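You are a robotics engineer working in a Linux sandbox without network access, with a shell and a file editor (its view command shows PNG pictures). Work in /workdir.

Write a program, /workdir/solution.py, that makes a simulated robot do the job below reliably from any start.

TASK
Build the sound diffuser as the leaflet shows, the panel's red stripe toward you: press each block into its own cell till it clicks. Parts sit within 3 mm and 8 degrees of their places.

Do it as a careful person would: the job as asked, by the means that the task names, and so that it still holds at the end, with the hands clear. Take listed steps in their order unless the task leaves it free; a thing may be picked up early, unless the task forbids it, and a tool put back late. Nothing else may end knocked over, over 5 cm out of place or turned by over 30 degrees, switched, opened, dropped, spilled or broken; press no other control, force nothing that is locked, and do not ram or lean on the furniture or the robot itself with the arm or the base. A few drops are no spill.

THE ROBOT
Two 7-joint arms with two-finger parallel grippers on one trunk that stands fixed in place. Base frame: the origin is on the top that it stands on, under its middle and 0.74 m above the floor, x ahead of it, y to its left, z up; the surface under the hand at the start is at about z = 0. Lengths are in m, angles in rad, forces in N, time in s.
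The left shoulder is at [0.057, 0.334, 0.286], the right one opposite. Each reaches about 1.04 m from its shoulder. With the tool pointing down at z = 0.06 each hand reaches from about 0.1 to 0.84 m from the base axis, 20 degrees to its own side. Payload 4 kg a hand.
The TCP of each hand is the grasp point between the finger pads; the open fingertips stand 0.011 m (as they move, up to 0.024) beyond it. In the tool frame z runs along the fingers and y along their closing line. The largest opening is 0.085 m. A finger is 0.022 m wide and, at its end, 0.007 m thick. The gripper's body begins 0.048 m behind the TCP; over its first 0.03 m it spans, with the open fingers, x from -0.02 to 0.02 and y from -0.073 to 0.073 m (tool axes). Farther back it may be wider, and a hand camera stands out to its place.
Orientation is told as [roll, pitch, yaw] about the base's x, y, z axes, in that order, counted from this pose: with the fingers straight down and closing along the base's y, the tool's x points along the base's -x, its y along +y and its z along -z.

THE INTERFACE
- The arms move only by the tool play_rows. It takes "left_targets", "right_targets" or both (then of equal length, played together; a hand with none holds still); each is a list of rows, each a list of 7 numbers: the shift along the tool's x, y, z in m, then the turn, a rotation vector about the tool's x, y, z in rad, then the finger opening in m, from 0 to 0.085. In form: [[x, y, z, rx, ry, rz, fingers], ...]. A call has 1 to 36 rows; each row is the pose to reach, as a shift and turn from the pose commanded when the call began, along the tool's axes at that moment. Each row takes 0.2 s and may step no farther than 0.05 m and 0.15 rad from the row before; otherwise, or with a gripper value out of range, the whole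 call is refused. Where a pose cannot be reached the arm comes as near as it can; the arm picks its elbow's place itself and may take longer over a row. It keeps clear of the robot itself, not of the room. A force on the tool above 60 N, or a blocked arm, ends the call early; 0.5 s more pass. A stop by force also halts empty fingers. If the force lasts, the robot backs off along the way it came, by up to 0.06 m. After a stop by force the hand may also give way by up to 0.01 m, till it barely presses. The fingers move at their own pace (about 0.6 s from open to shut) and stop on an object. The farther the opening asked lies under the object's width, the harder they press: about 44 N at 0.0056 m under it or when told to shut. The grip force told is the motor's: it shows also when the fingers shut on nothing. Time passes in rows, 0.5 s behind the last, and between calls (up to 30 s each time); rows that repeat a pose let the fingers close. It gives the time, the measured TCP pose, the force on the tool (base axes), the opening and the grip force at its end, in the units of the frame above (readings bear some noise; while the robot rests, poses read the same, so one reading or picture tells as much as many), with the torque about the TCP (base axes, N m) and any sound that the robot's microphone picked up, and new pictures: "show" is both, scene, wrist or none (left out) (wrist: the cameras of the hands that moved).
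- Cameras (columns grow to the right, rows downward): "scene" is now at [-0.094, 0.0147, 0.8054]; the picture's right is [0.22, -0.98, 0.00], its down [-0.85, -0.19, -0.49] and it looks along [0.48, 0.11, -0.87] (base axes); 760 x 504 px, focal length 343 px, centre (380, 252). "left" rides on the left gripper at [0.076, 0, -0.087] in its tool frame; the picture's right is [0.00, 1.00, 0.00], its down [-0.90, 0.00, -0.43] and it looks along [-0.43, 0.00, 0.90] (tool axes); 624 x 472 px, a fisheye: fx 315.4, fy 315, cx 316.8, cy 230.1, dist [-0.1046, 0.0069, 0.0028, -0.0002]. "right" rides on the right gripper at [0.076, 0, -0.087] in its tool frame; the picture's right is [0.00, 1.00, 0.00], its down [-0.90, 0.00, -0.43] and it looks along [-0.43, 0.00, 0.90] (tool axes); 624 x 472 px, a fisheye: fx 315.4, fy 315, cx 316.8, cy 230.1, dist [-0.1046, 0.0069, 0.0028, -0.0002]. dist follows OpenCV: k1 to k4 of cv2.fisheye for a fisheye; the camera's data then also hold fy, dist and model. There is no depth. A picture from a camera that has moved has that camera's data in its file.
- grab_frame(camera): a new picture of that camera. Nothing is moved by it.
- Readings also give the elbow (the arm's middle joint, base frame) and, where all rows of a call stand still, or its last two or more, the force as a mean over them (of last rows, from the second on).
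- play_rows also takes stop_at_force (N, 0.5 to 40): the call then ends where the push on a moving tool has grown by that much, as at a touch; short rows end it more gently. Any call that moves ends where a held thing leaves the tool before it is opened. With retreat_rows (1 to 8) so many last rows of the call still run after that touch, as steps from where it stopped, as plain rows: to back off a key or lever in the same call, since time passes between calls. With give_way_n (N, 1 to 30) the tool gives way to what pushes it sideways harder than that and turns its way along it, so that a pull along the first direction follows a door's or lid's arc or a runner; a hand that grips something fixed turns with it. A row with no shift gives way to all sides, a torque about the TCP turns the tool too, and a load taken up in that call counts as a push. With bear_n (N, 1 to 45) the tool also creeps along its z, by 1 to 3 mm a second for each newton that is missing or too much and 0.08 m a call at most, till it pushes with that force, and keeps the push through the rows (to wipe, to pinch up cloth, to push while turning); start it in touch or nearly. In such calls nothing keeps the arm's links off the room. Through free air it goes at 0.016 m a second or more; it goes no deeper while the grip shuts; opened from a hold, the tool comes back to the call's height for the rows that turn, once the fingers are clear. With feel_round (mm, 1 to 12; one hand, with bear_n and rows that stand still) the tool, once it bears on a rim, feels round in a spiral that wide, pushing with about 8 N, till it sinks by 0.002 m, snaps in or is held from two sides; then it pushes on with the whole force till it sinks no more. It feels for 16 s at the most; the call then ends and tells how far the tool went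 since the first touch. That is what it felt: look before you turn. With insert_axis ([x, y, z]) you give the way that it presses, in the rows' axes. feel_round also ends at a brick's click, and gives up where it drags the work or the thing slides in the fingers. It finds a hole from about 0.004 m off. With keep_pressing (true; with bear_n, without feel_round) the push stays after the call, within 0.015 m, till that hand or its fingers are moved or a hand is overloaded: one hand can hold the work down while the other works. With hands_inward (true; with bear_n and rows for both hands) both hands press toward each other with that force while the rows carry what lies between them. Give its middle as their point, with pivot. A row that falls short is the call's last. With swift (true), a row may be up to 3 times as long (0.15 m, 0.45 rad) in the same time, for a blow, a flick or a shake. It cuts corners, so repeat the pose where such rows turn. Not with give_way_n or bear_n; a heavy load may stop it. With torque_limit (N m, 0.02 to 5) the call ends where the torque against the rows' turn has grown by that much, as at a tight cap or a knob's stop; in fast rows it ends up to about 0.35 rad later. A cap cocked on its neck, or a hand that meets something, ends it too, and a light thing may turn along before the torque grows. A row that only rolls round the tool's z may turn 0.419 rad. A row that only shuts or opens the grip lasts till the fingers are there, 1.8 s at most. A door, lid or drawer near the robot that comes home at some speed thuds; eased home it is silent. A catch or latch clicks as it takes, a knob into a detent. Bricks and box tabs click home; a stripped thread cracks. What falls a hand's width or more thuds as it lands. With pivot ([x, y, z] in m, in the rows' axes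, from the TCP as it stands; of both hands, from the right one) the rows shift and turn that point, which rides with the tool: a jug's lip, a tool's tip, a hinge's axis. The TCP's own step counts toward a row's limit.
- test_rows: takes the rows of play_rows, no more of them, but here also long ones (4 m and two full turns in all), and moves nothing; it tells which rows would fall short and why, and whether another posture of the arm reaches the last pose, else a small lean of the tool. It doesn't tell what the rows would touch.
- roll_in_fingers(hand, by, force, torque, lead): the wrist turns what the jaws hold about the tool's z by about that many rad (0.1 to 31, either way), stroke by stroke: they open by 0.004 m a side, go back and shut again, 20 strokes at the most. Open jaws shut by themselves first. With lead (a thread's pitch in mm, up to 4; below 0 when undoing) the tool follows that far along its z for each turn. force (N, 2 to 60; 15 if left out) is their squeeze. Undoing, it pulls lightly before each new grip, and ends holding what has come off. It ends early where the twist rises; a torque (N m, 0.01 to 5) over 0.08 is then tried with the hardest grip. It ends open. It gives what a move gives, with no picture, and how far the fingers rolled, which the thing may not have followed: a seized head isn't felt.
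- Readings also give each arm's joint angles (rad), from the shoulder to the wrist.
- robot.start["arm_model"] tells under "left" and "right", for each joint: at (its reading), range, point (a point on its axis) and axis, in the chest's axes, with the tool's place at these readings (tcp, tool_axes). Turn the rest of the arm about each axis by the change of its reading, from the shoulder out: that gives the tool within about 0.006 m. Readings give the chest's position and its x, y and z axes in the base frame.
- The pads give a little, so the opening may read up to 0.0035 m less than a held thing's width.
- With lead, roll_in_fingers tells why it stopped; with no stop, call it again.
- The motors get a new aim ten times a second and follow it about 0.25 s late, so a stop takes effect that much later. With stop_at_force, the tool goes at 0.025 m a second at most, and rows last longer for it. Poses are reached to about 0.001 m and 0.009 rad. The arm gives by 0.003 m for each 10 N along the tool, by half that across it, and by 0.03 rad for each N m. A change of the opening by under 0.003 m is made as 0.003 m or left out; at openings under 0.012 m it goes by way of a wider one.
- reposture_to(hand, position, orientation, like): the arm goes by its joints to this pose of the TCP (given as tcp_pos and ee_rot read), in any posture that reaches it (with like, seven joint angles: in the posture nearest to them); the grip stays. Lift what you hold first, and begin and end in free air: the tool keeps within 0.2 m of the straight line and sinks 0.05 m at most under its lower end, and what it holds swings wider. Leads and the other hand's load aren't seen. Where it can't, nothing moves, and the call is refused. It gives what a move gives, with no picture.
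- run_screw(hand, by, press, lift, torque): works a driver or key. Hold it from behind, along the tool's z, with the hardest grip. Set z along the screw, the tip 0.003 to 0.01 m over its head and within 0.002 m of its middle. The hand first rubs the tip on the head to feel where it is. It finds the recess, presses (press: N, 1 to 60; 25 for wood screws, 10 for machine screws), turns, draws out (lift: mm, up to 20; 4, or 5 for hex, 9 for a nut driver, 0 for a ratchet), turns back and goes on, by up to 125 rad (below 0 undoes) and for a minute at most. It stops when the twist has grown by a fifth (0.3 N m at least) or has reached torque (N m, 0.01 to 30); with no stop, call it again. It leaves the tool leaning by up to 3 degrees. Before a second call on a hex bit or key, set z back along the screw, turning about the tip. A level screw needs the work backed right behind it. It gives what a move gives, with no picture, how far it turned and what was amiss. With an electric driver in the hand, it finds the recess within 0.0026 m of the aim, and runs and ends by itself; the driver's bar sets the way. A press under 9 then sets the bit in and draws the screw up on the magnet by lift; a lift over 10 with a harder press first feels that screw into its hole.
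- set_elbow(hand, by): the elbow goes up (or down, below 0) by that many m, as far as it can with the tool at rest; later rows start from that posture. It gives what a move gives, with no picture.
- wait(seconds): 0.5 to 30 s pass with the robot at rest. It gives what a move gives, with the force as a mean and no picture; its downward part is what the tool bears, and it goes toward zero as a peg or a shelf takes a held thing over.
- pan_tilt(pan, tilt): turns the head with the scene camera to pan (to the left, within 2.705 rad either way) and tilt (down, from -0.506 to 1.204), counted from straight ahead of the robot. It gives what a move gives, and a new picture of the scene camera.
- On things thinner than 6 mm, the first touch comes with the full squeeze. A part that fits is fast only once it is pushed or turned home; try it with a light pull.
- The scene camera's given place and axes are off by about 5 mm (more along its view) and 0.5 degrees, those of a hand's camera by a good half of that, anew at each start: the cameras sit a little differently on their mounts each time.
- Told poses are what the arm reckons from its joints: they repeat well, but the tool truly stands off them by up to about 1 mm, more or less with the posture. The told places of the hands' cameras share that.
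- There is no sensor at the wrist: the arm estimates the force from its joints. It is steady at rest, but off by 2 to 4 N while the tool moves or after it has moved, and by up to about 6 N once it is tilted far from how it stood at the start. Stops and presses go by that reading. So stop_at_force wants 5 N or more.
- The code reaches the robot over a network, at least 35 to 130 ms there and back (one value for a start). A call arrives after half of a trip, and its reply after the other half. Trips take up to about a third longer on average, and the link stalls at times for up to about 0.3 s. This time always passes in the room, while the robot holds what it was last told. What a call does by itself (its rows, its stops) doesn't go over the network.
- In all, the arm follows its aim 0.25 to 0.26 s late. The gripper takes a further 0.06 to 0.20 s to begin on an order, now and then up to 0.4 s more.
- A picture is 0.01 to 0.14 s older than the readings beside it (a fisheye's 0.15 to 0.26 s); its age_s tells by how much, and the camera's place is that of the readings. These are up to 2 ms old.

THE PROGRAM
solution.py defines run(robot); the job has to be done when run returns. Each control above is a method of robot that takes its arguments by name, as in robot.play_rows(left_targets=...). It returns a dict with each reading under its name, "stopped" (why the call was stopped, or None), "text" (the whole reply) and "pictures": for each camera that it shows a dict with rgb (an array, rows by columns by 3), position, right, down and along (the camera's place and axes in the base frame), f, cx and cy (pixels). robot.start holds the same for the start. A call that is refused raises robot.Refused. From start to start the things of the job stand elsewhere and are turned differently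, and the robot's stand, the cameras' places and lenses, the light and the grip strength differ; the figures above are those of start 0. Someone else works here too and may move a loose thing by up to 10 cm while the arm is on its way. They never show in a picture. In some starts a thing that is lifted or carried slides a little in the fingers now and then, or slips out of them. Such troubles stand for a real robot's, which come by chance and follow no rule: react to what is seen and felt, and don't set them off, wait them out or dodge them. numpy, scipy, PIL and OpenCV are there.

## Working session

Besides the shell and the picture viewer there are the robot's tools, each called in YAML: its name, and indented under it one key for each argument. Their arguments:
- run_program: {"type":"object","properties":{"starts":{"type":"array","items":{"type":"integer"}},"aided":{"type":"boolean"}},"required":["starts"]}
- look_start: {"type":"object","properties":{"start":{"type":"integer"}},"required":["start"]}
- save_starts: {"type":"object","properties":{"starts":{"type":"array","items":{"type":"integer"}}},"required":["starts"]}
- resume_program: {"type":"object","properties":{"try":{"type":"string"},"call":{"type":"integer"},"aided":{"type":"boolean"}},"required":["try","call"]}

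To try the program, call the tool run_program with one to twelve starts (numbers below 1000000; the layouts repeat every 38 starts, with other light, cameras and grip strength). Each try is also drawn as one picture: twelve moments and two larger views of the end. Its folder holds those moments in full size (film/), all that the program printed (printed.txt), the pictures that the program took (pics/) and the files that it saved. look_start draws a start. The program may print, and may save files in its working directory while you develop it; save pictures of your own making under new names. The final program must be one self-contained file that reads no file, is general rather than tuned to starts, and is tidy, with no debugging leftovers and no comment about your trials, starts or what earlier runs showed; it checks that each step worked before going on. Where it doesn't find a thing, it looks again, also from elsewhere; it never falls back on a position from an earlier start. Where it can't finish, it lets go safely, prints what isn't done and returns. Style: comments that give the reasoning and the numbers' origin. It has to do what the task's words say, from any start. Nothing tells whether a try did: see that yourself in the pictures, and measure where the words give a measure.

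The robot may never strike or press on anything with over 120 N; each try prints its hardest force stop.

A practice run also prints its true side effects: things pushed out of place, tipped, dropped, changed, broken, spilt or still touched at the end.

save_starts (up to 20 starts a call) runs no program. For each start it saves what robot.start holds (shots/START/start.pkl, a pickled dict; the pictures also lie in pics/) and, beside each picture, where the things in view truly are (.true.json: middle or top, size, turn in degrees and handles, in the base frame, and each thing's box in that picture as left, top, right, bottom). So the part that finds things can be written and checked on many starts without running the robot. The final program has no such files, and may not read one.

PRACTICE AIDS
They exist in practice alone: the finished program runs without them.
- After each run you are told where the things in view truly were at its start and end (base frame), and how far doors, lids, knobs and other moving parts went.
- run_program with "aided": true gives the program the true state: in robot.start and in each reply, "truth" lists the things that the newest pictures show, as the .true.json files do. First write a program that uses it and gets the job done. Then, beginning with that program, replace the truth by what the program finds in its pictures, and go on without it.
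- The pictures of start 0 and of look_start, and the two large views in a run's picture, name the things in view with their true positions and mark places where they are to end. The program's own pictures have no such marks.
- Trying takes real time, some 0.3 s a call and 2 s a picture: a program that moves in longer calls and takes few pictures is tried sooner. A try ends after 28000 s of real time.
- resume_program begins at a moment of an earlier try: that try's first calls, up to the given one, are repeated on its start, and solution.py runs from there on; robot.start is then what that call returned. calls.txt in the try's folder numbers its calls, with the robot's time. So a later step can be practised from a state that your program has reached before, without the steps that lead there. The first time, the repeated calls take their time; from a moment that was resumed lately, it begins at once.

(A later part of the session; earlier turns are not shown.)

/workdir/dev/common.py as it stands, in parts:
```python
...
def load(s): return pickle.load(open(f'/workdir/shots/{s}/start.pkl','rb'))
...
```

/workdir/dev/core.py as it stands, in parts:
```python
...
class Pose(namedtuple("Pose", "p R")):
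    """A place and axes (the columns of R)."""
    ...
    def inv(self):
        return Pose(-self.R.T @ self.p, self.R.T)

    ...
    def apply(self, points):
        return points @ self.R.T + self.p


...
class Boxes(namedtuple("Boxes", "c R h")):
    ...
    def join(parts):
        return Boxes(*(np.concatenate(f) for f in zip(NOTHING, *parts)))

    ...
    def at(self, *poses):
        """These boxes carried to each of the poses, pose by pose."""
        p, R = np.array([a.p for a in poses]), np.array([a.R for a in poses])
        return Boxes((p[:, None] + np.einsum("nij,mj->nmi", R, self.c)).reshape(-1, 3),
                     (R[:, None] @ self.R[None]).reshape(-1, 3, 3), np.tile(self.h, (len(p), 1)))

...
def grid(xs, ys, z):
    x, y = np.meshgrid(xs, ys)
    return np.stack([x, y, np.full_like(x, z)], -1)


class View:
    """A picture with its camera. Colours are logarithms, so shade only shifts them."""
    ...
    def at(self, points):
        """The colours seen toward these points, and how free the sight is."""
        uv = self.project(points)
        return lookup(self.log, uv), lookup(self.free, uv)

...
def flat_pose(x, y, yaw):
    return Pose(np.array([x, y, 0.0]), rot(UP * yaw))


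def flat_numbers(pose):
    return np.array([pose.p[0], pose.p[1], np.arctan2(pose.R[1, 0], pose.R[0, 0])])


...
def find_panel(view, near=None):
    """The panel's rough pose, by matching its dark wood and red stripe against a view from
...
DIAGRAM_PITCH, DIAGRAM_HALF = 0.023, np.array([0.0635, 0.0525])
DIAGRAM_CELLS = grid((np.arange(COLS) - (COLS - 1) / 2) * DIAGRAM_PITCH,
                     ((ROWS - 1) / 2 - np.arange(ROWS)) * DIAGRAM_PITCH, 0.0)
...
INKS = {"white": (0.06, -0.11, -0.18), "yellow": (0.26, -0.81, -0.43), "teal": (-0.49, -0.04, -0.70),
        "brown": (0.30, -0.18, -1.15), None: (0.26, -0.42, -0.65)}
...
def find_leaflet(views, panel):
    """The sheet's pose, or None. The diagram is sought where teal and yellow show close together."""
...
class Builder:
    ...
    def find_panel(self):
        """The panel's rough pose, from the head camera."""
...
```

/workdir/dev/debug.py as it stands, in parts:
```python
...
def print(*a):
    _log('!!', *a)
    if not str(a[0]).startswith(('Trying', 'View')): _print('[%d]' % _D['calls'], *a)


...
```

View /workdir/dev/v.png

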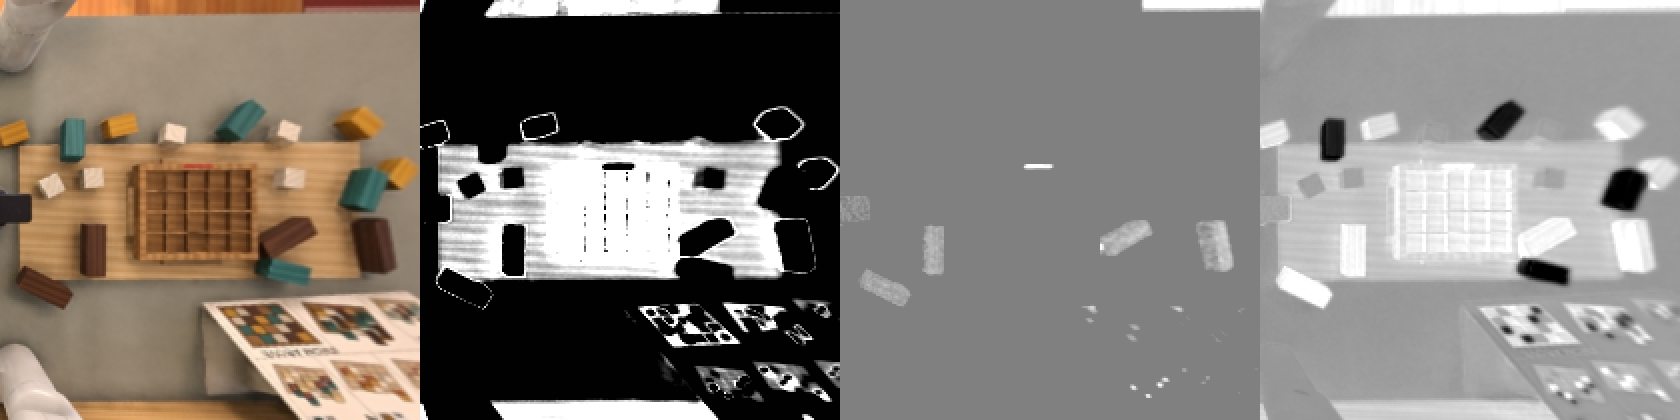

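```bash
cd /workdir/dev && python - <<'E'
from PIL import Image
import glob
fs=['010_scene','012_left','015_left','019_left','021_left','024_left','026_left','029_left','035_right','037_right','041_right','045_right','049_right','051_right','055_left','058_left']
S=Image.new('RGB',(416*4,315*4))
for i,f in enumerate(fs):
    S.paste(Image.open(f'../runs/017_start81/pics/{f}.png').convert('RGB').resize((416,315),Image.LANCZOS),(416*(i%4),315*(i//4)))
S.save('v.jpg',quality=88)
E
sed -n 200,444p parts/80_job.py; sed -n 1,30p parts/60_bench.py
```

```text
        # Look from just above it, since it may have been moved, and choose again.
        for _ in range(3):
            if choice is None:
                break
            arm, grasp = choice
            self.vain.append(grasp.pose)
            self.go(arm, [(backed(grasp.pose), [grasp.pose, grasp.pose.shifted(UP * LIFT)], None)])
            view = self.picture(arm)
            self.bench.update([view] + (self.around if self.bench.fallen(grasp.block) else []))
            if grasp.block not in loose:
                raise Failed(f"the {grasp.block.colour} block is no longer there")
            grasp.block.heading += heading_seen(view, grasp.block, self.bench.block_boxes(grasp.block))
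            self.vain.pop()
            choice = self.choose_grasp([grasp.block], [arm])
            if (choice and np.linalg.norm(backed(choice[1].pose).p - arm.pose.p) < 0.04
                    and angle(choice[1].pose.R, arm.pose.R) < 0.45):  # much the same grasp
                self.take(*choice)
                return arm
            self.vain.append(grasp.pose)
        raise Failed(f"no {colour} block is in sight and in reach")

    def take(self, arm, grasp):
        """Go down on the block, check by the opening that it is gripped, and lift it."""
        block, self.around = grasp.block, []
        self.bench.loose.remove(block)  # if this fails, it was not as it seemed and has to be found anew
        self.vain.append(grasp.pose)
        self.travel(arm, line(arm.pose, backed(grasp.pose)), opening=grasp.opening)
        self.move(arm, line(arm.pose, grasp.pose, 0.02), stop_at_force=GUARD)
        if np.linalg.norm(arm.pose.p - grasp.pose.p) > 0.004:
            raise Failed("the fingers touched something on their way down")
        pose = arm.pose.inv() @ block.pose
        arm.play([], opening=grasp.width - SQUEEZE, hold=2)
        # The pads centre the block and turn it square to them, unless friction locks it askew
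        # first. Each rad of that adds a pad's width to the opening.
        face = pose.R[:, np.abs(pose.R[1]).argmax()]
        skew, locked = swing(face * np.sign(face[1]), np.eye(3)[1]), (arm.width - grasp.width) / 0.022
        if not -0.14 < locked < min(0.35, 0.14 + np.linalg.norm(skew)):
            raise Failed(f"the fingers did not shut on the {block.colour} block's faces")
        self.vain.pop()
        square = rot(unit(skew) * max(0, np.linalg.norm(skew) - max(0, locked - 0.03)))
        pads = UP * pad_reach(grasp.width)
        gripped = Pose((square @ (pose.p - pads) + pads) * [1, 0, 1], square @ pose.R)
        arm.held = Block(block.colour, gripped, block.heading)
        self.travel(arm, line(arm.pose, arm.pose.shifted(UP * LIFT), 0.02), hold=1)
        if grasp.handlings:  # where it is set down depends on how it hangs
            self.check_load(arm)

    # ------------------------------------------------------------ placing it
    def let_go(self, arm, opening, away):
        arm.held = None
        arm.play([], opening=opening, hold=2)
        self.travel(arm, line(arm.pose, arm.pose.shifted(away), 0.025))

    def put_down(self, arm, depth):
        """Lower the held block, by depth at the most, till it touches, and let go."""
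        self.move(arm, line(arm.pose, arm.pose.shifted(-UP * depth), 0.0025), stop_at_force=GUARD - 2)
        self.bench.loose.append(Block(arm.held.colour, arm.pose @ arm.held.pose, arm.held.heading))
        self.used.append(arm.pose)
        self.let_go(arm, OPEN, -arm.pose.R[:, 2] * HOVER)

    def set_down(self, arm):
        """Set the held block down in the open. It may have slid on the way, or the place may have
        been taken; if the pictures keep disagreeing, the touch has to do."""
        for look in (True, True, True, False):
            poses = set_down_poses(arm, self.bench, self.obstacles(arm), self.used)
            pose = self.go(arm, ((p.shifted(UP * LIFT), [p, backed(p)], p) for p in poses))
            if look:
                target, upside_down = pose @ arm.held.pose, arm.held.foot_toward(-UP)
                self.check_load(arm)
                pose = target @ arm.held.pose.inv()
                if (hand_room([pose], OPEN, arm.width, self.obstacles(arm))[0] > 0 and angle(pose.R, arm.pose.R) < 0.3
                        and arm.held.foot_toward(-UP) == upside_down
                        and arm.held.box(0.01).at(pose).gaps(self.bench.block_boxes())[0] > 0):
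                    break
        self.travel(arm, line(arm.pose, pose.shifted(UP * 0.025), 0.025), hold=1)
        self.put_down(arm, 0.05)

    def insert(self, arm, cells):
        """Press the held block into one of the cells till it clicks."""
        block, bench, arm.clicked = arm.held, self.bench, False
        # The block's foot passes 15 mm over the tallest seated block.
        rise = UP * (max([CELL_DEPTH] + [LENGTH[c] for c in bench.seated.values()]) + 0.015)

        def fits(pose):
            return (held_by_head(block) and hand_room([pose], RELEASE, SIDE, self.obstacles(arm))[0] > 0
                    and block.box().at(pose).gaps(Boxes.join(b.box() for b in bench.loose))[0] > 0)

        for _ in range(3):
            ways = [(seat_pose(bench.panel, cell, block, quarter), (cell, quarter))
                    for cell, quarter in itertools.product(cells, range(4))]
            cell, quarter = self.go(arm, ((pose.shifted(rise), [pose], way) for pose, way
                                          in sorted(ways, key=lambda w: effort(arm, w[0])) if fits(pose)))
            # Block and panel are measured in the same picture, so the camera's errors largely cancel.
            view = self.check_load(arm)
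            panel = fit_panel(view, bench.panel, Boxes.join([view.arms, bench.block_boxes()]))
            seat = seat_pose(panel, cell, block, quarter)
            if not held_by_head(block):
                return self.set_down(arm)
            if fits(seat) and self.lower_into(arm, seat, rise):
                placed = Block(block.colour, panel @ cell_pose(cell, block.colour))
                top = Pose(placed.pose.p + UP * block.half[2] - seat.R[:, 2] * tip_reach(0.0), seat.R)
                try:
                    self.let_go(arm, RELEASE, UP * (top.p[2] + CELL_DEPTH + 0.008 - arm.pose.p[2]))
                    if not arm.clicked:
                        self.press_on_top(arm, top, placed)
                finally:
                    bench.loose.append(placed)
                    self.note_click(arm)
                return self.travel(arm, line(arm.pose, top.shifted(UP * 0.04)))
            self.travel(arm, line(arm.pose, Pose(np.r_[arm.pose.p[:2], seat.p[2]] + rise, arm.pose.R), 0.02))
        raise Failed("the block did not go into its cell")

    def note_click(self, arm):
        """After a click, count the block that stands in a cell of its own as seated."""
        for block in list(self.bench.loose) if arm.clicked else []:
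            for cell in self.empty_cells(block.colour):
                if self.bench.stands_in(block, cell):
                    self.bench.loose.remove(block)
                    self.bench.seated[cell] = block.colour
        arm.clicked = False

    def lower_into(self, arm, seat, rise):
        """Lower the held block into its cell and press it as hard as the grip bears. Tells whether
        it went in."""
        self.travel(arm, line(arm.pose, seat.shifted(rise)), hold=1)
        self.move(arm, line(arm.pose, seat.shifted(-UP * 0.003), 0.02), stop_at_force=GUARD)
        if 0.005 < arm.pose.p[2] - seat.p[2] < CELL_DEPTH + 0.005 and not arm.clicked:  # it stands on a wall
            self.move(arm, [], hold=5, bear_n=GUARD + 3, feel_round=4, insert_axis=(-UP @ arm.pose.R).tolist())
        if arm.pose.p[2] - seat.p[2] < CELL_DEPTH - 0.004 and not arm.clicked:
            # The arm gives by 0.7 mm for each N.
            self.move(arm, line(arm.pose, arm.pose.shifted(-UP * 0.022), 0.002), stop_at_force=GRIP_BEARS)
        return arm.clicked or arm.pose.p[2] - seat.p[2] < 0.005

    def press_on_top(self, arm, top, block):
        """Press a block that stands in its cell with the shut fingertips till it clicks. top: the tool's
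        pose with the fingertips on the seated block."""
        arm.play([], opening=0.0, hold=2)
        self.move(arm, line(arm.pose, top.shifted(UP * 0.005), 0.01), stop_at_force=GUARD)
        self.move(arm, line(arm.pose, top.shifted(-UP * 0.028), 0.002), stop_at_force=PRESS)
        if not arm.clicked:
            if abs(arm.pose.p[2] - top.p[2]) < 0.004:  # down on the cell's floor, yet no click
                block.heading = -6.0
            raise Failed("the block did not click" + (", so it is upside down" if block.heading else ""))

    # ------------------------------------------------------------ the whole job
    def free(self, arm):
        """Get the hand clear and empty after a step that failed."""
        if arm.held:
            rise = max(0.0, 0.15 + LENGTH[arm.held.colour] - arm.pose.p[2])
            self.move(arm, line(arm.pose, arm.pose.shifted(UP * rise), 0.02))
            self.check_load(arm)
            try:
                self.set_down(arm)
            except Failed:
                if arm.held:  # no better place can be reached
                    self.put_down(arm, arm.pose.p[2])
        elif arm.pose.p[2] < 0.2:
            arm.play([], opening=min(OPEN, arm.width + 0.015), hold=2)
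            arm.play(line(arm.pose, backed(arm.pose), 0.02))

    def recover(self, failures):
        """Free the hand and look again: nearby; then, if a block is missing or steps keep failing,
        round the panel and everywhere."""
        bench, self.around = self.bench, []
        for arm in self.arms:
            if arm not in self.parked:
                self.free(arm)
                bench.update([self.picture(arm)])
                if failures > 1:
                    self.park(arm)
        puzzled = lambda: len(bench.blocks()) < sum(COUNT.values()) or failures % 3 == 0
        if puzzled() or any(map(bench.fallen, bench.loose)):
            self.look_round_panel()
        for arm in self.arms:
            self.note_click(arm)  # a block that slips just over its cell may click in by itself
        if puzzled():
            self.survey()

    def empty_cells(self, colour):
        return [cell for cell, c in self.plan.items() if c == colour and cell not in self.bench.seated]

    def handle_one(self, colour, cells):
        """Take a block, and press it in or else set it down where it can be taken better."""
        for arm in self.arms:
            self.straighten(arm)
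        arm = self.fetch(colour)
        if arm.held.colour == colour and held_by_head(arm.held):
            self.insert(arm, cells)
        else:
            self.set_down(arm)

    def fill(self, colour):
        """One step of the leaflet: all blocks of a colour. A block takes up to three handlings; many
        more mean that it cannot be done."""
        failures, upset, rounds = 0, False, 0
        while (cells := self.empty_cells(colour)) or upset:
            rounds += 1
            if rounds > 40:
                raise Failed(f"a {colour} block cannot be placed")
            try:
                if upset:
                    self.recover(failures)
                else:
                    self.handle_one(colour, cells)
                upset = False
            except (Failed, self.robot.Refused) as error:
                print("Trying again:", error)
                failures, upset = failures + 1, True
            if self.empty_cells(colour) != cells:
                failures, rounds, self.used = int(upset), 0, []

    def build(self):
        for arm in self.arms[::-1]:
            self.park(arm)
        self.bench = Bench(self.find_panel())
        while self.surveys < 3 and not (self.plan and len(self.bench.loose) >= sum(COUNT.values())):
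            self.survey()
        if not self.plan:
            raise Failed("the leaflet could not be read")
        for colour in LENGTH:
            self.fill(colour)

    def finish(self):
        """Leave the hands empty and clear, and tell what is not done."""
        for arm in self.arms:
            try:
                self.free(arm)
                self.park(arm)
            except (Failed, self.robot.Refused) as error:
                print(f"The {arm.name} arm is not clear:", error)
        missing = Counter(COUNT) - Counter(self.bench.seated.values() if self.bench else [])
        if missing:
            print("Not done. Blocks still to press in:", dict(missing))
        else:
            print("Done: every block is pressed home in its cell.")


def run(robot):
    """Build the diffuser; whatever happens, end with the hands empty and clear."""
    builder = Builder(robot)
    try:
        builder.build()
    except (Failed, robot.Refused) as error:
        print("Stopped:", error)
    builder.finish()
# ---------------------------------------------------------------- what is on the bench
# The robot's own stand, and the bench's back board, as the hand cameras show them.
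STAND = Boxes.spans([[-0.053, 0.053, -0.030, 0.030, 0.0, 0.045],    # the mast's round foot, in three parts
                     [-0.044, 0.044, -0.044, 0.044, 0.0, 0.045],
                     [-0.030, 0.030, -0.053, 0.053, 0.0, 0.045],
                     [-0.075, 0.080, -0.032, 0.032, 0.045, 0.115],  # its plate
                     [-0.075, 0.020, -0.028, 0.028, 0.115, 0.400],  # its pole, which leans back
                     [-0.130, -0.015, -0.040, 0.040, 0.400, 0.850],
                     [0.005, 0.110, 0.282, 0.386, 0.0, 0.250],      # the arms' feet
                     [0.005, 0.110, -0.386, -0.282, 0.0, 0.250],
                     [-0.400, 1.100, -0.460, -0.385, 0.0, 0.140]])
# Till they have been seen, the hand keeps out of wherever the blocks and the leaflet may be.
UNSEEN = Boxes.spans([[-1.0, 1.5, -1.0, 1.0, -0.1, 0.12]])
UNSEEN_LEAFLET = Boxes.spans([[0.42, 1.1, -0.45, -0.22, 0.0, 0.275], [0.42, 1.1, -0.22, -0.15, 0.0, 0.12]])
# Survey views of the left and the right hand: x, y, z, yaw, pitch. They overlap, and the last
# ones face the leaflet's side of the bench.
SURVEY = ([(0.74, 0.09, 0.23, 3.14, 0.40), (0.48, 0.16, 0.26, 3.14, 0.30), (0.30, 0.15, 0.26, 3.14, 0.0),
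           (0.14, 0.10, 0.26, 0.0, 0.25)],
          [(0.14, -0.10, 0.26, 0.0, 0.25), (0.40, -0.08, 0.26, 0.0, 0.1), (0.62, -0.04, 0.26, 0.0, 0.0)])
BENCH_X, BENCH_Y = (-0.08, 0.98), (-0.37, 0.41)  # where a block can be


def best_views(views, block):
    """The views that show most of the block; those from near by that show all of it come first."""
    shown = [(view.shows(block.box()), view) for view in views]
    shown = [(np.linalg.norm(block.pose.p - view.pose.p) / part, view) for part, view in shown if part > 0.6]
    return [view for _, view in sorted(shown, key=lambda entry: entry[0])]


class Bench:
```

View /workdir/dev/v.jpg

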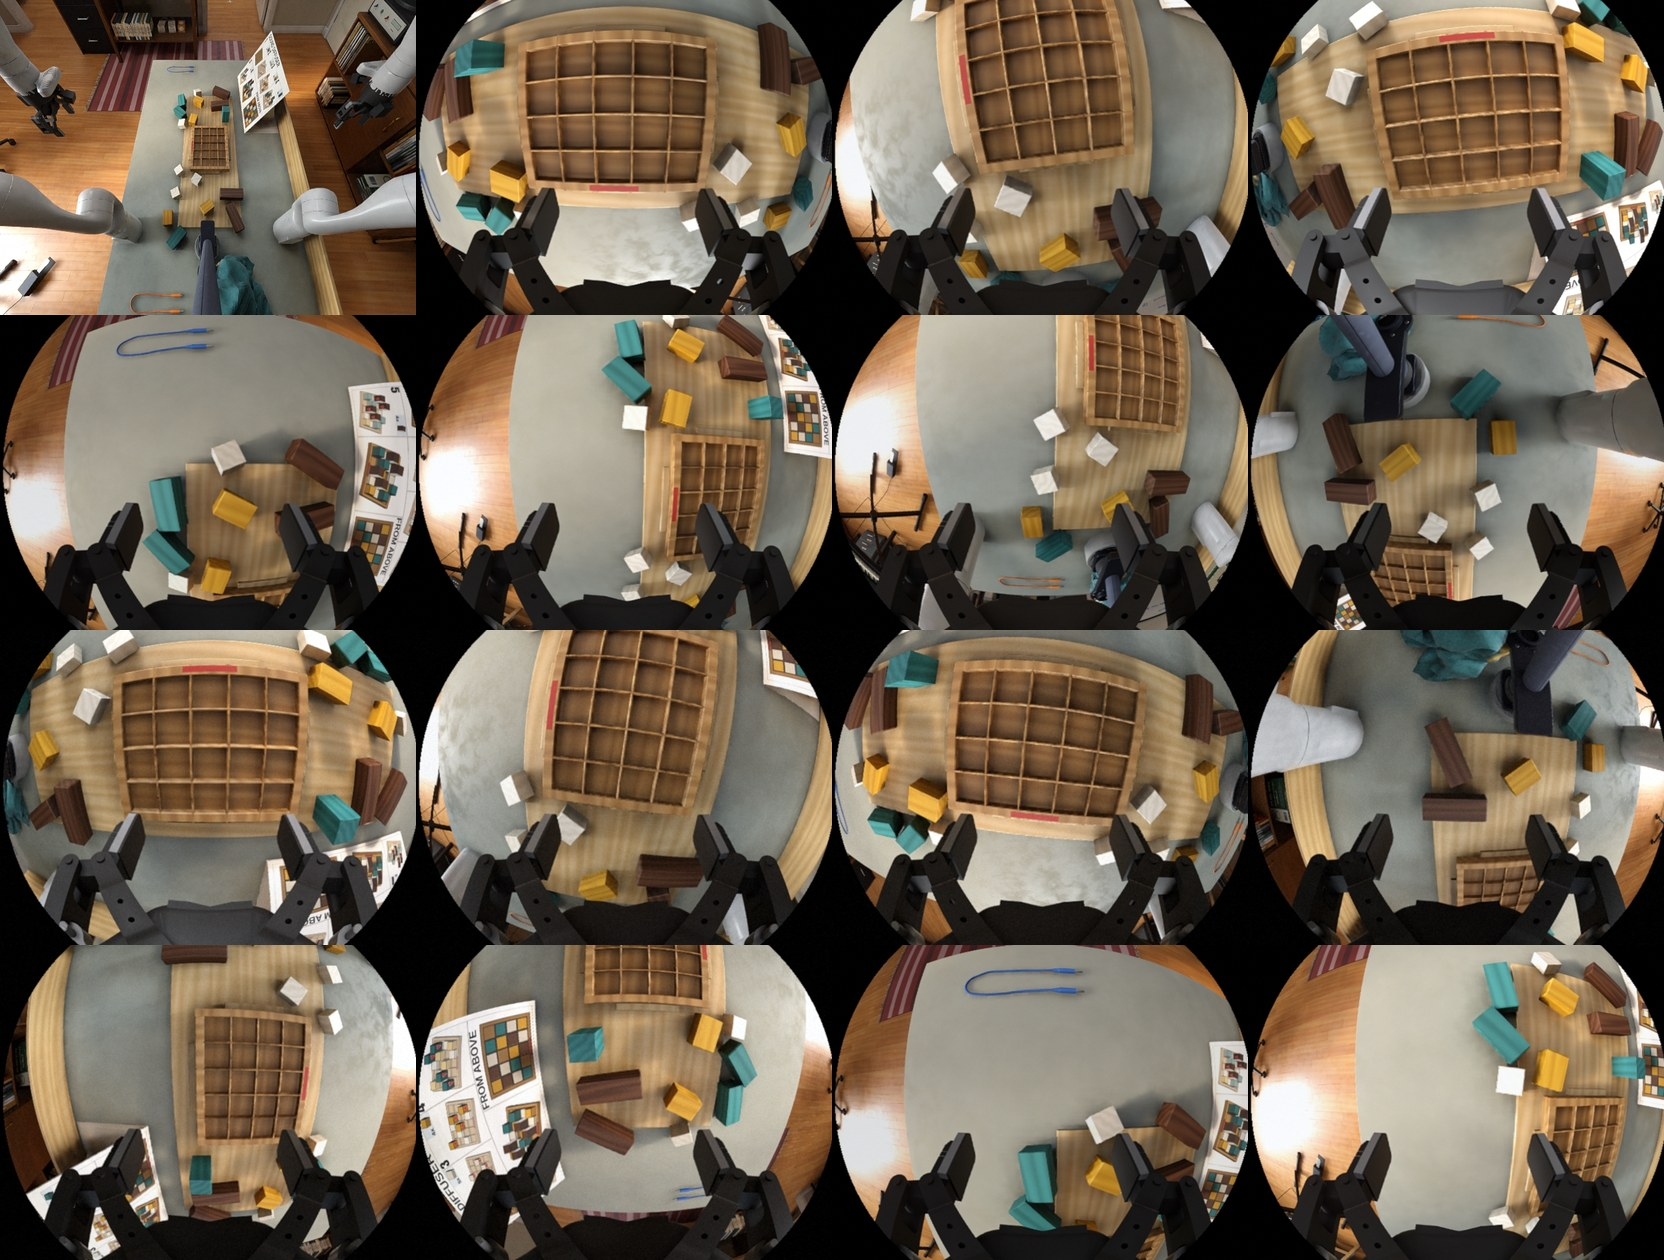

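```bash
cd /workdir/dev && cat > picio.py <<'E'
import json, glob, numpy as np, cv2
from types import SimpleNamespace as NS
from PIL import Image
import core as C
CAM=C.Pose(np.array([0.076,0,-0.087]),C.Rotation.from_matrix(np.array([[0,1,0],[-.9026,0,-.4305],[-.4305,0,.9026]]).T).as_matrix())
def loadpic(path):
    d=json.load(open(path[:-4]+'.json'))
    d['rgb']=np.array(Image.open(path).convert('RGB'))
    return d
def view(path,width=0.085,pic=None):
    p=pic or loadpic(path)
    if 'scene' in path: return C.View(p)
    axes=np.stack([p[k] for k in ("right","down","along")],1)
    told=C.Pose(np.array(p['position']),C.Rotation.from_matrix(axes).as_matrix())
    return C.View(p,NS(width=width,pose=told@CAM.inv()))
def pics(run):
    return sorted(glob.glob(f'/workdir/runs/{run}/pics/*.png'))
E
cat > t_81.py <<'E'
from picio import *
from core import *
import sys
fs=[f for f in pics(sys.argv[1]) if '000_' not in f]
P=find_panel(view([f for f in fs if 'scene' in f][1])); print(flat_numbers(P))
fs=[f for f in fs if 'scene' not in f]
vs=[view(f) for f in fs]
for f,v in zip(fs,vs):
    s=find_leaflet([v],P)
    if s is None: print(f[-14:],None); continue
    steps = np.linspace(-0.005, 0.005, 5)
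    log, free = v.at(s.apply(DIAGRAM_CELLS.reshape(-1, 1, 3) + grid(steps, steps, 0.0).reshape(-1, 3)))
    margin = grid(np.array([-1, 1]) * (DIAGRAM_HALF[0] + 0.006), np.linspace(-0.05, 0.05, 11), 0.0)
    paper = v.at(s.apply(margin.reshape(-1, 3)))[0]
    pp=np.median(paper[paper[:, 1] >= np.median(paper[:, 1])], 0)
    red, green, blue = (np.median(log, 1) - pp).T
    seen = np.c_[red - green, blue - green, green]
    misses = np.linalg.norm((seen[:, None] - np.array(list(INKS.values()))) * [1, 1, 0.5], axis=2)
    print(f[-14:],s.p.round(3),free.min(),np.exp(pp).round(),''.join((list(INKS)[i] or '_')[0] for i in misses.argmin(1)))
    if free.min()>.9 and len(sys.argv)>2: print(seen.round(2).tolist())
E
python t_81.py 017_start81 x | cut -c1-520
```

```text
[ 0.402      -0.008      -0.03318531]
s/012_left.png None
s/015_left.png None
s/019_left.png None
s/021_left.png None
s/024_left.png [ 0.601 -0.242  0.06 ] 0.0 [254. 250. 245.] ybwt_bw_ytwtybwtbbwy
s/026_left.png None
s/029_left.png None
/035_right.png None
/037_right.png None
/041_right.png None
/045_right.png None
/049_right.png None
/051_right.png [ 0.599 -0.233  0.06 ] 1.0 [255. 256. 254.] ybwt_bw_ytwtybwtbbwy
[[0.28999999165534973, -0.8500000238418579, -0.550000011920929], [0.33000001311302185, -0.15000000596046448, -1.2799999713897705], [0.07000000029802322, -0.07000000029802322, -0.27000001072883606], [-0.5699999928474426, 0.009999999776482582, -0.800000011920929], [0.2800000011920929, -0.3700000047683716, -0.8199999928474426], [0.3499999940395355, -0.18000000715255737, -1.2300000190734863], [0.07000000029802322, -0.10000000149011612, -0.28999999165534973], [0.30000001192092896, -0.41999998688697815, -0.77999997138977
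s/055_left.png None
s/058_left.png None
s/060_left.png None
s/063_left.png None
/068_right.png None
/071_right.png [ 0.599 -0.234  0.06 ] 1.0 [259. 259. 259.] ybwt_bw_ytwtybwtbbwy
[[0.2800000011920929, -0.8600000143051147, -0.5199999809265137], [0.3199999928474426, -0.12999999523162842, -1.2599999904632568], [0.05999999865889549, -0.07999999821186066, -0.23000000417232513], [-0.5799999833106995, 0.009999999776482582, -0.7400000095367432], [0.2800000011920929, -0.3799999952316284, -0.7599999904632568], [0.33000001311302185, -0.17000000178813934, -1.2300000190734863], [0.07999999821186066, -0.10000000149011612, -0.2800000011920929], [0.30000001192092896, -0.41999998688697815, -0.72000002861022
s/079_left.png None
s/081_left.png [ 0.601 -0.242  0.06 ] 0.0 [259. 259. 258.] ybwt_bw_ytwtybwtbbwy
s/083_left.png None
s/086_left.png None
/092_right.png None
/094_right.png None
/096_right.png [ 0.599 -0.232  0.06 ] 1.0 [242. 241. 237.] ybwt_bw_ytwtybwtbbwy
[[0.28999999165534973, -0.8600000143051147, -0.5799999833106995], [0.3400000035762787, -0.15000000596046448, -1.350000023841858], [0.05999999865889549, -0.07999999821186066, -0.28999999165534973], [-0.5799999833106995, 0.009999999776482582, -0.800000011920929], [0.2800000011920929, -0.3799999952316284, -0.8299999833106995], [0.3400000035762787, -0.1599999964237213, -1.2999999523162842], [0.07999999821186066, -0.09000000357627869, -0.3100000023841858], [0.28999999165534973, -0.41999998688697815, -0.7799999713897705]
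```

```bash
cd /workdir/dev && cat > t_81b.py <<'E'
from picio import *
from core import *
np.set_printoptions(suppress=True,linewidth=200)
P=flat_pose(.42,-.01,0)
ims=[]
for f in ('051_right','071_right','096_right'):
    v=view(f'/workdir/runs/017_start81/pics/{f}.png'); s=find_leaflet([v],P)
    st=np.arange(-.08,.08,.0004)
    log,free=v.at(s.apply(grid(st,-st,0.0))); ims.append(np.uint8(np.clip(np.exp(log)-4,0,255)))
    steps = np.linspace(-0.005, 0.005, 5)
    log, free = v.at(s.apply(DIAGRAM_CELLS.reshape(-1, 1, 3) + grid(steps, steps, 0.0).reshape(-1, 3)))
    print((np.exp(np.median(log,1))-4).round().astype(int).reshape(4,15))
Image.fromarray(np.hstack(ims)).save('v.png')
E
python t_81b.py; ls ../shots | wc -l;  ls ../shots | sort -n | tr '\n' ' '; ls ../runs | wc -l; du -sh ../runs; df -h /workdir | tail -1
```

```text
[[194 144  59  95  67  57 203 190 176  61 111 111 145 109  73]
 [101  70  58 203 188 169 153 113  73 201 150  61  65 116 115]
 [200 182 162  44  80  76 189 134  50 104  73  61 218 203 185]
 [ 55  95  93  90  61  36  93  63  51 229 211 191 216 160  65]]
[[200 150  61  97  69  60 214 201 186  66 120 121 157 118  79]
 [101  72  60 208 192 174 165 122  78 220 165  67  74 129 127]
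 [207 190 171  47  84  81 208 150  55 118  83  68 242 223 201]
 [ 56 100 101  91  61  36 106  70  55 252 232 207 239 177  71]]
[[178 131  52  84  59  49 189 177 161  57 104 104 136 101  67]
 [ 89  61  51 187 172 155 144 106  67 190 141  57  61 108 107]
 [183 167 146  43  76  71 181 129  46  99  68  56 204 189 170]
 [ 46  84  82  87  58  34  86  57  44 216 197 177 204 150  60]]
38
0 1 2 3 4 5 6 7 8 9 10 11 12 13 14 15 16 17 18 19 20 21 22 23 24 25 26 27 28 29 30 31 32 33 34 35 36 37 65
5.5G	../runs
/dev/vda        252G  7.4G   74G  10% /
```

View /workdir/dev/v.png

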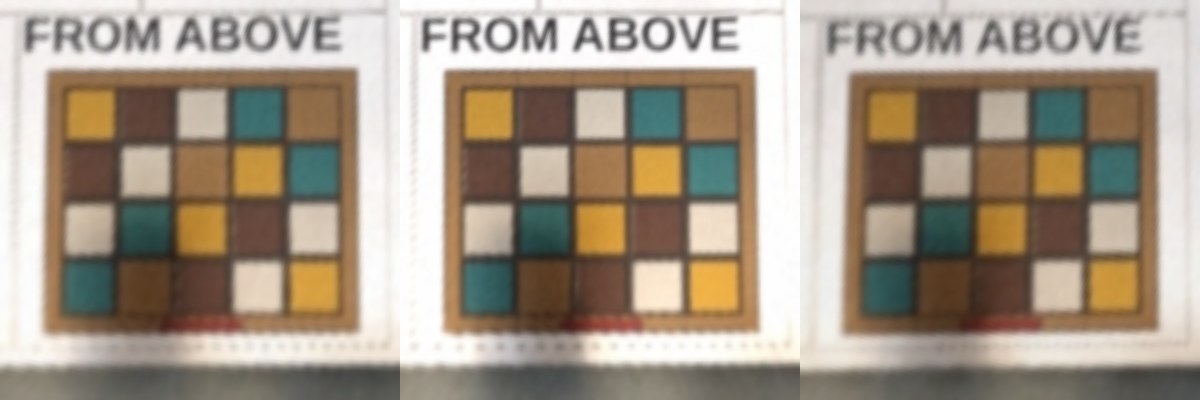

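save_starts:
  starts: [1000,1001,1002,1003,1004,1005,1006,1007,1008,1009,1010,1011,1012,1013,1014,1015,1016,1017,1018,1019]

```text
shots/1000: start.pkl, pics/000_scene.true.json, pics/000_right.true.json, pics/000_left.true.json
shots/1001: start.pkl, pics/000_scene.true.json, pics/000_right.true.json, pics/000_left.true.json
shots/1002: start.pkl, pics/000_scene.true.json, pics/000_right.true.json, pics/000_left.true.json
shots/1003: start.pkl, pics/000_scene.true.json, pics/000_right.true.json, pics/000_left.true.json
shots/1004: start.pkl, pics/000_scene.true.json, pics/000_right.true.json, pics/000_left.true.json
shots/1005: start.pkl, pics/000_scene.true.json, pics/000_right.true.json, pics/000_left.true.json
shots/1006: start.pkl, pics/000_scene.true.json, pics/000_right.true.json, pics/000_left.true.json
shots/1007: start.pkl, pics/000_scene.true.json, pics/000_right.true.json, pics/000_left.true.json
shots/1008: start.pkl, pics/000_scene.true.json, pics/000_right.true.json, pics/000_left.true.json
shots/1009: start.pkl, pics/000_scene.true.json, pics/000_right.true.json, pics/000_left.true.json
shots/1010: start.pkl, pics/000_scene.true.json, pics/000_right.true.json, pics/000_left.true.json
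shots/1011: start.pkl, pics/000_scene.true.json, pics/000_right.true.json, pics/000_left.true.json
shots/1012: start.pkl, pics/000_scene.true.json, pics/000_right.true.json, pics/000_left.true.json
shots/1013: start.pkl, pics/000_scene.true.json, pics/000_right.true.json, pics/000_left.true.json
shots/1014: start.pkl, pics/000_scene.true.json, pics/000_right.true.json, pics/000_left.true.json
shots/1015: start.pkl, pics/000_scene.true.json, pics/000_right.true.json, pics/000_left.true.json
shots/1016: start.pkl, pics/000_scene.true.json, pics/000_right.true.json, pics/000_left.true.json
shots/1017: start.pkl, pics/000_scene.true.json, pics/000_right.true.json, pics/000_left.true.json
shots/1018: start.pkl, pics/000_scene.true.json, pics/000_right.true.json, pics/000_left.true.json
shots/1019: start.pkl, pics/000_scene.true.json, pics/000_right.true.json, pics/000_left.true.json
```

```bash
cd /workdir/dev; ls ../shots/1000 ../shots/1000/pics; cat parts/40_blocks.py
```

```text
../shots/1000:
pics
start.pkl

../shots/1000/pics:
000_left.json
000_left.png
000_left.true.json
000_right.json
000_right.png
000_right.true.json
000_scene.json
000_scene.png
000_scene.true.json
# ---------------------------------------------------------------- seeing blocks
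# A box's edges as pairs of corners and its faces' normals. AROUND[face, edge] is +-1 for the
# four edges of a face, signed so that they run the same way round it.
EDGES = np.array([(a, b) for a in range(8) for b in range(a) if np.abs(CORNERS[a] - CORNERS[b]).sum() == 2])
NORMALS = np.vstack([np.eye(3), -np.eye(3)])
AROUND = (np.sign(NORMALS @ np.cross(CORNERS[EDGES[:, 1]], CORNERS[EDGES[:, 0]]).T)
          * (NORMALS @ CORNERS[EDGES].mean(1).T == 1))
LYING = rot([0.0, np.pi / 2, 0.0])


def edge_points(corners, n):
    """n points along each edge, for corners of shape (..., 8, dimensions)."""
    k = ((np.arange(n, dtype=np.float32) + 0.5) / n)[:, None]
    return corners[..., EDGES[:, 0], None, :] * (1 - k) + corners[..., EDGES[:, 1], None, :] * k


def search(score, start, spread, rounds=12, size=120):
    """The numbers with the highest score and that score, by the cross-entropy method: sample,
    keep the best eighth, and sample again in their shape."""
    random = np.random.default_rng(0)
    best = mean = np.array(start, float)
    shape = np.diag(np.square(spread))
    for _ in range(rounds):
        x = mean + random.standard_normal((size, len(mean))) @ np.linalg.cholesky(shape).T
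        x[0], x[1] = best, mean
        scores = score(x)
        elite = x[np.argsort(-scores)[:size // 8]]
        steps = elite - (mean + elite.mean(0)) / 2
        best, mean, shape = elite[0], elite.mean(0), 0.25 * shape + 0.75 * steps.T @ steps / len(elite)
    return best, float(scores.max())


class Patch:
    """The surroundings of a block in one view, straightened to a pinhole picture, for scoring
    poses. cover: boxes that hide the block. twins: boxes of its colour behind it, against which
    only its edges tell."""

    def __init__(self, view, colour, centre, cover=NOTHING, twins=NOTHING, held=False):
        distance, self.f = np.linalg.norm(centre - view.pose.p), view.lens["f"]
        self.eye = Pose(view.pose.p, rot(swing(view.pose.R[:, 2], unit(centre - view.pose.p))) @ view.pose.R)
        self.colour, self.half, self.pixel = colour, half_size(colour), distance / self.f
        self.n = int((0.045 + LENGTH[colour] / 2) / self.pixel)
        steps = np.arange(-self.n, self.n + 1) * self.pixel
        log, free = view.at(self.eye.apply(grid(steps, steps, distance)))
        self.free = np.float32(free > (0.4 if held else 0.9))
        self.free[:, [0, -1]] = 0  # so the sums along its rows stay as they are beyond its ends
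        self.blot(cover)
        unhidden = cv2.erode(self.free, np.ones((3, 3)))
        self.blot(twins)
        # White tells only against the bench round it; in the fingers it may be shaded or dazzling.
        self.evidence = view.looks(colour, log, self.pixel, self.free) * self.free * (colour != "white" or not held)
        # A white block's sides are often as dull as the bench, so they only count in favour.
        sides = np.maximum(self.evidence, -0.1) if colour == "white" else self.evidence
        # Seen aslant against the light, a block's upper face can lose all its colour in the glare.
        self.worst = -0.1 if colour != "white" and -self.eye.R[2, 2] < 0.85 else -2.0
        sums = np.cumsum(np.dstack([self.evidence, sides]), axis=1)
        # Edges as doubled-angle vectors, scaled so that every clear one peaks near 1.
        light = np.exp(log)
        gx, gy = (cv2.Sobel(light, -1, *order, scale=1 / 8) for order in ((1, 0), (0, 1)))
        peak = cv2.dilate((gx ** 2 + gy ** 2).sum(2), np.ones((5, 5)))
        grain = (0.02 * cv2.blur(light, (7, 7))) ** 2  # wood grain changes by up to 2 % a pixel
        scale = unhidden / (peak + grain.sum(2))
        self.maps = np.dstack([sums - sums[:, self.n, None], (gx ** 2 - gy ** 2).sum(2) * scale,
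                               (2 * gx * gy).sum(2) * scale]).astype(np.float32)

    def project(self, points):
        d = (points - self.eye.p) @ self.eye.R
        return np.float32(d[..., :2] / np.maximum(d[..., 2:], 0.01) * self.f + self.n)

    def blot(self, boxes):
        for corners in boxes.corners():
            if ((corners - self.eye.p) @ self.eye.R[:, 2]).min() > 0.01:
                fill_hull(self.free, self.project(corners), 0.0)

    def terms(self, p, R):
        """For a stack of poses: each face's area in the picture (below 0 if it faces away) and the
        colour evidence on it (summed along its edges, by Green's theorem); each edge's length
        and how well the picture has an edge along it."""
        uv = self.project(p[:, None] + (CORNERS * self.half) @ R.transpose(0, 2, 1))
        du, dv = np.moveaxis(uv[:, EDGES[:, 1]] - uv[:, EDGES[:, 0]], -1, 0)
        points = edge_points(uv, 10)
        points[..., 0] = np.clip(points[..., 0], 0, 2 * self.n)
        top, side, cosine, sine = np.moveaxis(lookup(self.maps, points).mean(2), -1, 0)
        area = (uv[:, EDGES, 0].mean(2) * dv) @ AROUND.T
        top = np.maximum((top * dv) @ AROUND.T, self.worst * np.abs(area))
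        inside = np.where(R[:, 2] @ NORMALS.T > 0.7, top, (side * dv) @ AROUND.T)
        length = np.hypot(du, dv) + 1e-6
        return area, inside, length, (cosine * (dv ** 2 - du ** 2) - sine * 2 * du * dv) / length ** 2

    def score(self, p, R):
        """About 1 for the colour on the visible faces plus about 1 for their edges."""
        area, inside, length, edge = self.terms(p, R)
        # An edge shows if one of its faces does; faces under 3 pixels wide merge with their neighbour.
        shows = np.clip((area[:, :, None] * np.abs(AROUND)).max(1) / length / 3, 0, 1)
        size = np.sqrt(SIDE * max(SIDE, LENGTH[self.colour])) / self.pixel
        trust = 0.5 if self.colour == "white" else 1.0  # sunlit bench can look white too
        return trust * (inside * (area > 0)).sum(1) / size ** 2 + (shows * length * edge).sum(1) / (4 * size)

    def support(self, block):
        """How much of the block is in sight (0 to 1), and how surely it is there (about 1 or more
        if so): its colour has to stand out against a 6 mm band round it, and edges have to run all
        round it or its upper face. Of a white block's colour only that face counts."""
        corners, white = block.box().corners()[0], self.colour == "white"
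        area, inside, _, edge = (f[0] for f in self.terms(block.pose.p[None], block.pose.R[None]))
        upper = np.arange(6) == (NORMALS @ block.pose.R[2]).argmax()
        faces, shape, band = upper if white else area > 0, np.zeros_like(self.free), np.zeros_like(self.free)
        fill_hull(shape, self.project(corners[np.argsort(corners[:, 2])[4 * white:]]), 1.0)
        fill_hull(band, self.project(block.box(0.006).corners()), 1.0)
        fill_hull(band, self.project(block.box(0.001).corners()), 0.0)
        seen = (shape * self.free).sum() / (shape.sum() + 1)
        sure = (inside[faces].sum() / (area[faces].sum() * seen + 1)
                - (band * self.evidence).sum() / ((band * self.free).sum() + 1))
        edge[lookup(self.free, edge_points(self.project(corners), 5)).mean(1) < 0.7] = 0.3  # hidden: unknown
        closed = max(np.sort(edge[r])[:r.sum() // 2].mean() for r in (f @ AROUND != 0 for f in (upper, area > 0)))
        # Scaled so that 1 lies between what blocks give and what sunlit or stained patches give.
        return seen, min(sure / 0.6, closed / 0.22) if white else sure + min(0.0, closed - 0.45)


def stands(pose):
    """Whether a block at this pose is nearer to standing than to lying."""
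    return abs(pose.R[2, 2]) > 0.7


def levelled(pose):
    """The pose turned so that its most upright axis is vertical."""
    axis = pose.R[:, np.abs(pose.R[2]).argmax()]
    return Pose(pose.p, rot(swing(axis * np.sign(axis[2]), UP)) @ pose.R)


def fit_resting(patches, ground, guess, reach):
    """The pose of a block that rests on the ground boxes, near a guess that is good to reach (m).
    Each pose tried is lowered till it touches, and height counts against it, so a block is taken
    as leaning or lying on another only where it must or clearly does."""
    half, pixel, corner = patches[0].half, 0.001, guess.p[:2] - 0.13
    heights = np.zeros((260, 260), np.float32)
    for corners in sorted(ground.corners(), key=lambda c: c[:, 2].max()):
        fill_hull(heights, (corners[:, :2] - corner) / pixel, float(np.sort(corners[:, 2])[4]))
    height = lambda xy: lookup(heights, (xy - corner) / pixel)
    outline = np.float32(np.vstack([*edge_points(CORNERS, 9), CORNERS]) * half)

    def poses(x, start):
        """The resting poses for rows of shift and turn, and the highest ground under each."""
        R, xy = rot(x[:, 2:]) @ start.R, start.p[:2] + x[:, :2]
        points = outline @ np.float32(R).transpose(0, 2, 1)
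        under = height(points[..., :2] + xy[:, None])
        return np.c_[xy, (under - points[..., 2]).max(1)], R, under.max(1)

    def score(x, start):
        p, R, under = poses(x, start)
        raised = p[:, 2] - half[np.abs(start.R[2]).argmax()]
        unstable = np.maximum(raised - under, 0)  # higher than it would be lying level
        return (np.mean([patch.score(p, R) for patch in patches], 0)
                - 10 * (raised + unstable) - np.minimum(100 * unstable, 0.1))

    def settle(starts, shift, tilt, turn, rounds):
        """Each start's best pose nearby, with its score; the best first."""
        found = []
        for start in starts:
            x, value = search(lambda x: score(x, start), np.zeros(5), [shift, shift, tilt, tilt, turn], rounds)
            found.append((Pose(*(f[0] for f in poses(x[None], start)[:2])), value))
        return sorted(found, key=lambda f: -f[1])

    postures = ((np.eye(3), (0.0, 0.8)), (LYING, (0.0, 1.05, 2.1)))
    rough = settle([Pose(guess.p, rot(UP * yaw) @ R) for R, yaws in postures for yaw in yaws], reach, 0.05, 0.4, 8)
    standing, lying = (next((pose for pose, _ in rough if stands(pose) == up), guess) for up in (True, False))
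    level, level_score = settle([levelled(pose) for pose in (standing, lying, guess)], 0.002, 1e-5, 0.06, 8)[0]
    # Across the board's edge a block leans downhill, by 0.1 to 0.4 rad.
    steps = np.linspace(-0.04, 0.04, 21)
    around = grid(steps, steps, 0.0).reshape(-1, 3)
    downhill = unit(-np.minimum(height(level.p[:2] + around[:, :2]), BOARD_TOP) @ around * 1e3).round(1)
    tipped = [Pose(pose.p, rot(0.25 * np.cross(UP, downhill)) @ levelled(pose).R) for pose in (standing, lying)]
    leaning, leaning_score = settle([rough[0][0], guess] + tipped, 0.003, 0.1, 0.08, 12)[0]
    # Two more free angles always fit a little better, so leaning has to win by a margin.
    return settle([leaning], 0.001, 0.03, 0.02, 8)[0][0] if leaning_score > level_score + 0.04 else level


def fit_free(patches, guess, reach):
    """The pose of a block that may lie any way round, from views from several sides."""
    def score(p, R):
        strayed = np.maximum(np.linalg.norm(p - guess.p, axis=1) - 0.035, 0)  # the patches end there
        return np.mean([patch.score(p, R) for patch in patches], 0) - 100 * strayed

    def settle(start, shift, turn, rounds):
        pose = lambda x: (start.p + x[..., :3], rot(x[..., 3:]) @ start.R)
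        x, value = search(lambda x: score(*pose(x)), np.zeros(6), [shift] * 3 + [turn] * 3, rounds)
        return Pose(*pose(x)), value

    starts = [guess] + [Pose(guess.p, R) for R in Rotation.random(16, 0).as_matrix()]
    rough = sorted((settle(start, reach, 0.25, 10) for start in starts), key=lambda found: -found[1])
    return max((settle(pose, 0.003, 0.08, 14) for pose, _ in rough[:5]), key=lambda found: found[1])[0]


def fit_held(view, hand, block):
    """A held block's pose in the tool's axes, or None if it does not show. Between the pads it
    can only have slid and pivoted about their closing line."""
    patch = Patch(view, block.colour, (hand @ block.pose).p, held=True)

    # The far end's chamfer faces away from the camera, so the block looks that much shorter.
    patch.half = block.half - UP * CHAMFER / 2
    nearer = -np.sign(block.pose.R[2, 2]) * CHAMFER / 2

    def poses(x):
        turn = rot(np.outer(x[:, 3], [0, 1, 0]))
        return turn @ block.pose.p + x[:, :3], turn @ block.pose.R

    def score(x):
        """The fit, less a little for having moved and much for being where the pads cannot hold it."""
        p, R = poses(x)
        off_pads = (np.abs(np.einsum("nij,ni->nj", R, UP * pad_reach(SIDE) - p)) - block.half).max(1)
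        return (patch.score(hand.apply(p + R[..., 2] * nearer), hand.R @ R)
                - np.linalg.norm(x / [0.15, 0.03, 0.15, 3.0], axis=1) - 100 * np.maximum(off_pads - 0.003, 0))

    spread = np.array([0.002, 0.0003, 0.002, 0.03])
    found = [search(score, np.zeros(4), spread * wide, 14) for wide in (1, 2.5, 5)]
    for turn in np.radians([-60, -30, 30, 60, 90]):  # it may have lain otherwise than it seemed
        x, value = search(score, np.r_[block.pose.p - rot([0, turn, 0]) @ block.pose.p, turn], spread * 4, 14)
        found.append((x, value - 0.1))
    x, value = max(found, key=lambda f: f[1])
    needed = 0.4 if block.colour == "white" else 0.7  # under half of a full score; white has only its edges
    return Pose(*(f[0] for f in poses(x[None]))) if value > needed else None


def misfit(profile, u, band, pixel):
    """The least squared misfit of a brightness profile (at the places u) to a band of that width
    between two evenly shaded faces, wherever it lies and however sharp the camera is."""
    best = np.inf
    for middle, blur in itertools.product(np.arange(-0.002, 0.002, pixel / 4), (0.75, 0.9, 1.1, 1.35, 1.6)):
        before, after = (ndtr((u - middle + s * band / 2) / (blur * pixel)) for s in (1, -1))
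        terms = np.c_[np.ones(len(u)), before, after, (1 - before) * u / 0.005, after * u / 0.005]
        best = min(best, np.mean((terms @ np.linalg.lstsq(terms, profile, rcond=None)[0] - profile) ** 2))
    return best


def heading_seen(view, block, cover):
    """Evidence that the block's z axis points to its head. Where an end and a side both show, the
    foot's chamfer lies between them as a band of its own shade; the head's bevel is half as wide."""
    evidence = 0.0
    for end, side in itertools.product((-1, 1), NORMALS[[0, 1, 3, 4]]):
        end_face, side_face = block.pose.R[:, 2] * end, block.pose.R @ side
        middle = block.pose.p + end_face * block.half[2] + side_face * SIDE / 2
        sight, pixel = unit(view.pose.p - middle), np.linalg.norm(view.pose.p - middle) / view.lens["f"]
        if min(end_face @ sight, side_face @ sight) < 0.25 or pixel > 0.0007:  # the chamfer needs 3 pixels
            continue
        along = np.cross(side_face, end_face)
        across, u = unit(np.cross(sight, along)), np.arange(-70, 71) * 0.0001
        lengths = np.linspace(-0.012, 0.012, 25)[:, None, None]
        strip = lambda shear: middle + lengths * (along + shear * across) + u[:, None] * across
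        if view.at(strip(0))[1].min() < 0.4 or cover.hide(view.pose.p, strip(0)[::4, ::35].reshape(-1, 3)).any():
            continue
        # Averaging along the edge takes out the grain; the sharpest average runs truly along it.
        profile = max((np.exp(view.at(strip(shear))[0]).sum(2).mean(0) for shear in np.arange(-0.06, 0.061, 0.015)),
                      key=lambda p: np.square(np.diff(p)).sum())
        steepest = 38 + np.abs(np.diff(profile))[38:-38].argmax()
        profile, u = profile[steepest - 38:steepest + 39] / profile.mean(), u[32:-32]
        head, foot = (misfit(profile, u, size * abs((side_face - end_face) @ across), pixel) + 0.003 ** 2
                      for size in (BEVEL, CHAMFER))
        odds = np.log(foot / head)
        evidence += end * np.clip(odds - np.clip(odds, -0.3, 0.3), -2, 2)  # shading alone gives up to 0.3
    return evidence
```

save_starts:
  starts: [1020,1021,1022,1023,1024,1025,1026,1027,1028,1029,1030,1031,1032,1033,1034,1035,1036,1037,1038,1039]

```text
shots/1020: start.pkl, pics/000_scene.true.json, pics/000_right.true.json, pics/000_left.true.json
shots/1021: start.pkl, pics/000_scene.true.json, pics/000_right.true.json, pics/000_left.true.json
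shots/1022: start.pkl, pics/000_scene.true.json, pics/000_right.true.json, pics/000_left.true.json
shots/1023: start.pkl, pics/000_scene.true.json, pics/000_right.true.json, pics/000_left.true.json
shots/1024: start.pkl, pics/000_scene.true.json, pics/000_right.true.json, pics/000_left.true.json
shots/1025: start.pkl, pics/000_scene.true.json, pics/000_right.true.json, pics/000_left.true.json
shots/1026: start.pkl, pics/000_scene.true.json, pics/000_right.true.json, pics/000_left.true.json
shots/1027: start.pkl, pics/000_scene.true.json, pics/000_right.true.json, pics/000_left.true.json
shots/1028: start.pkl, pics/000_scene.true.json, pics/000_right.true.json, pics/000_left.true.json
shots/1029: start.pkl, pics/000_scene.true.json, pics/000_right.true.json, pics/000_left.true.json
shots/1030: start.pkl, pics/000_scene.true.json, pics/000_right.true.json, pics/000_left.true.json
shots/1031: start.pkl, pics/000_scene.true.json, pics/000_right.true.json, pics/000_left.true.json
shots/1032: start.pkl, pics/000_scene.true.json, pics/000_right.true.json, pics/000_left.true.json
shots/1033: start.pkl, pics/000_scene.true.json, pics/000_right.true.json, pics/000_left.true.json
shots/1034: start.pkl, pics/000_scene.true.json, pics/000_right.true.json, pics/000_left.true.json
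shots/1035: start.pkl, pics/000_scene.true.json, pics/000_right.true.json, pics/000_left.true.json
shots/1036: start.pkl, pics/000_scene.true.json, pics/000_right.true.json, pics/000_left.true.json
shots/1037: start.pkl, pics/000_scene.true.json, pics/000_right.true.json, pics/000_left.true.json
shots/1038: start.pkl, pics/000_scene.true.json, pics/000_right.true.json, pics/000_left.true.json
shots/1039: start.pkl, pics/000_scene.true.json, pics/000_right.true.json, pics/000_left.true.json
```

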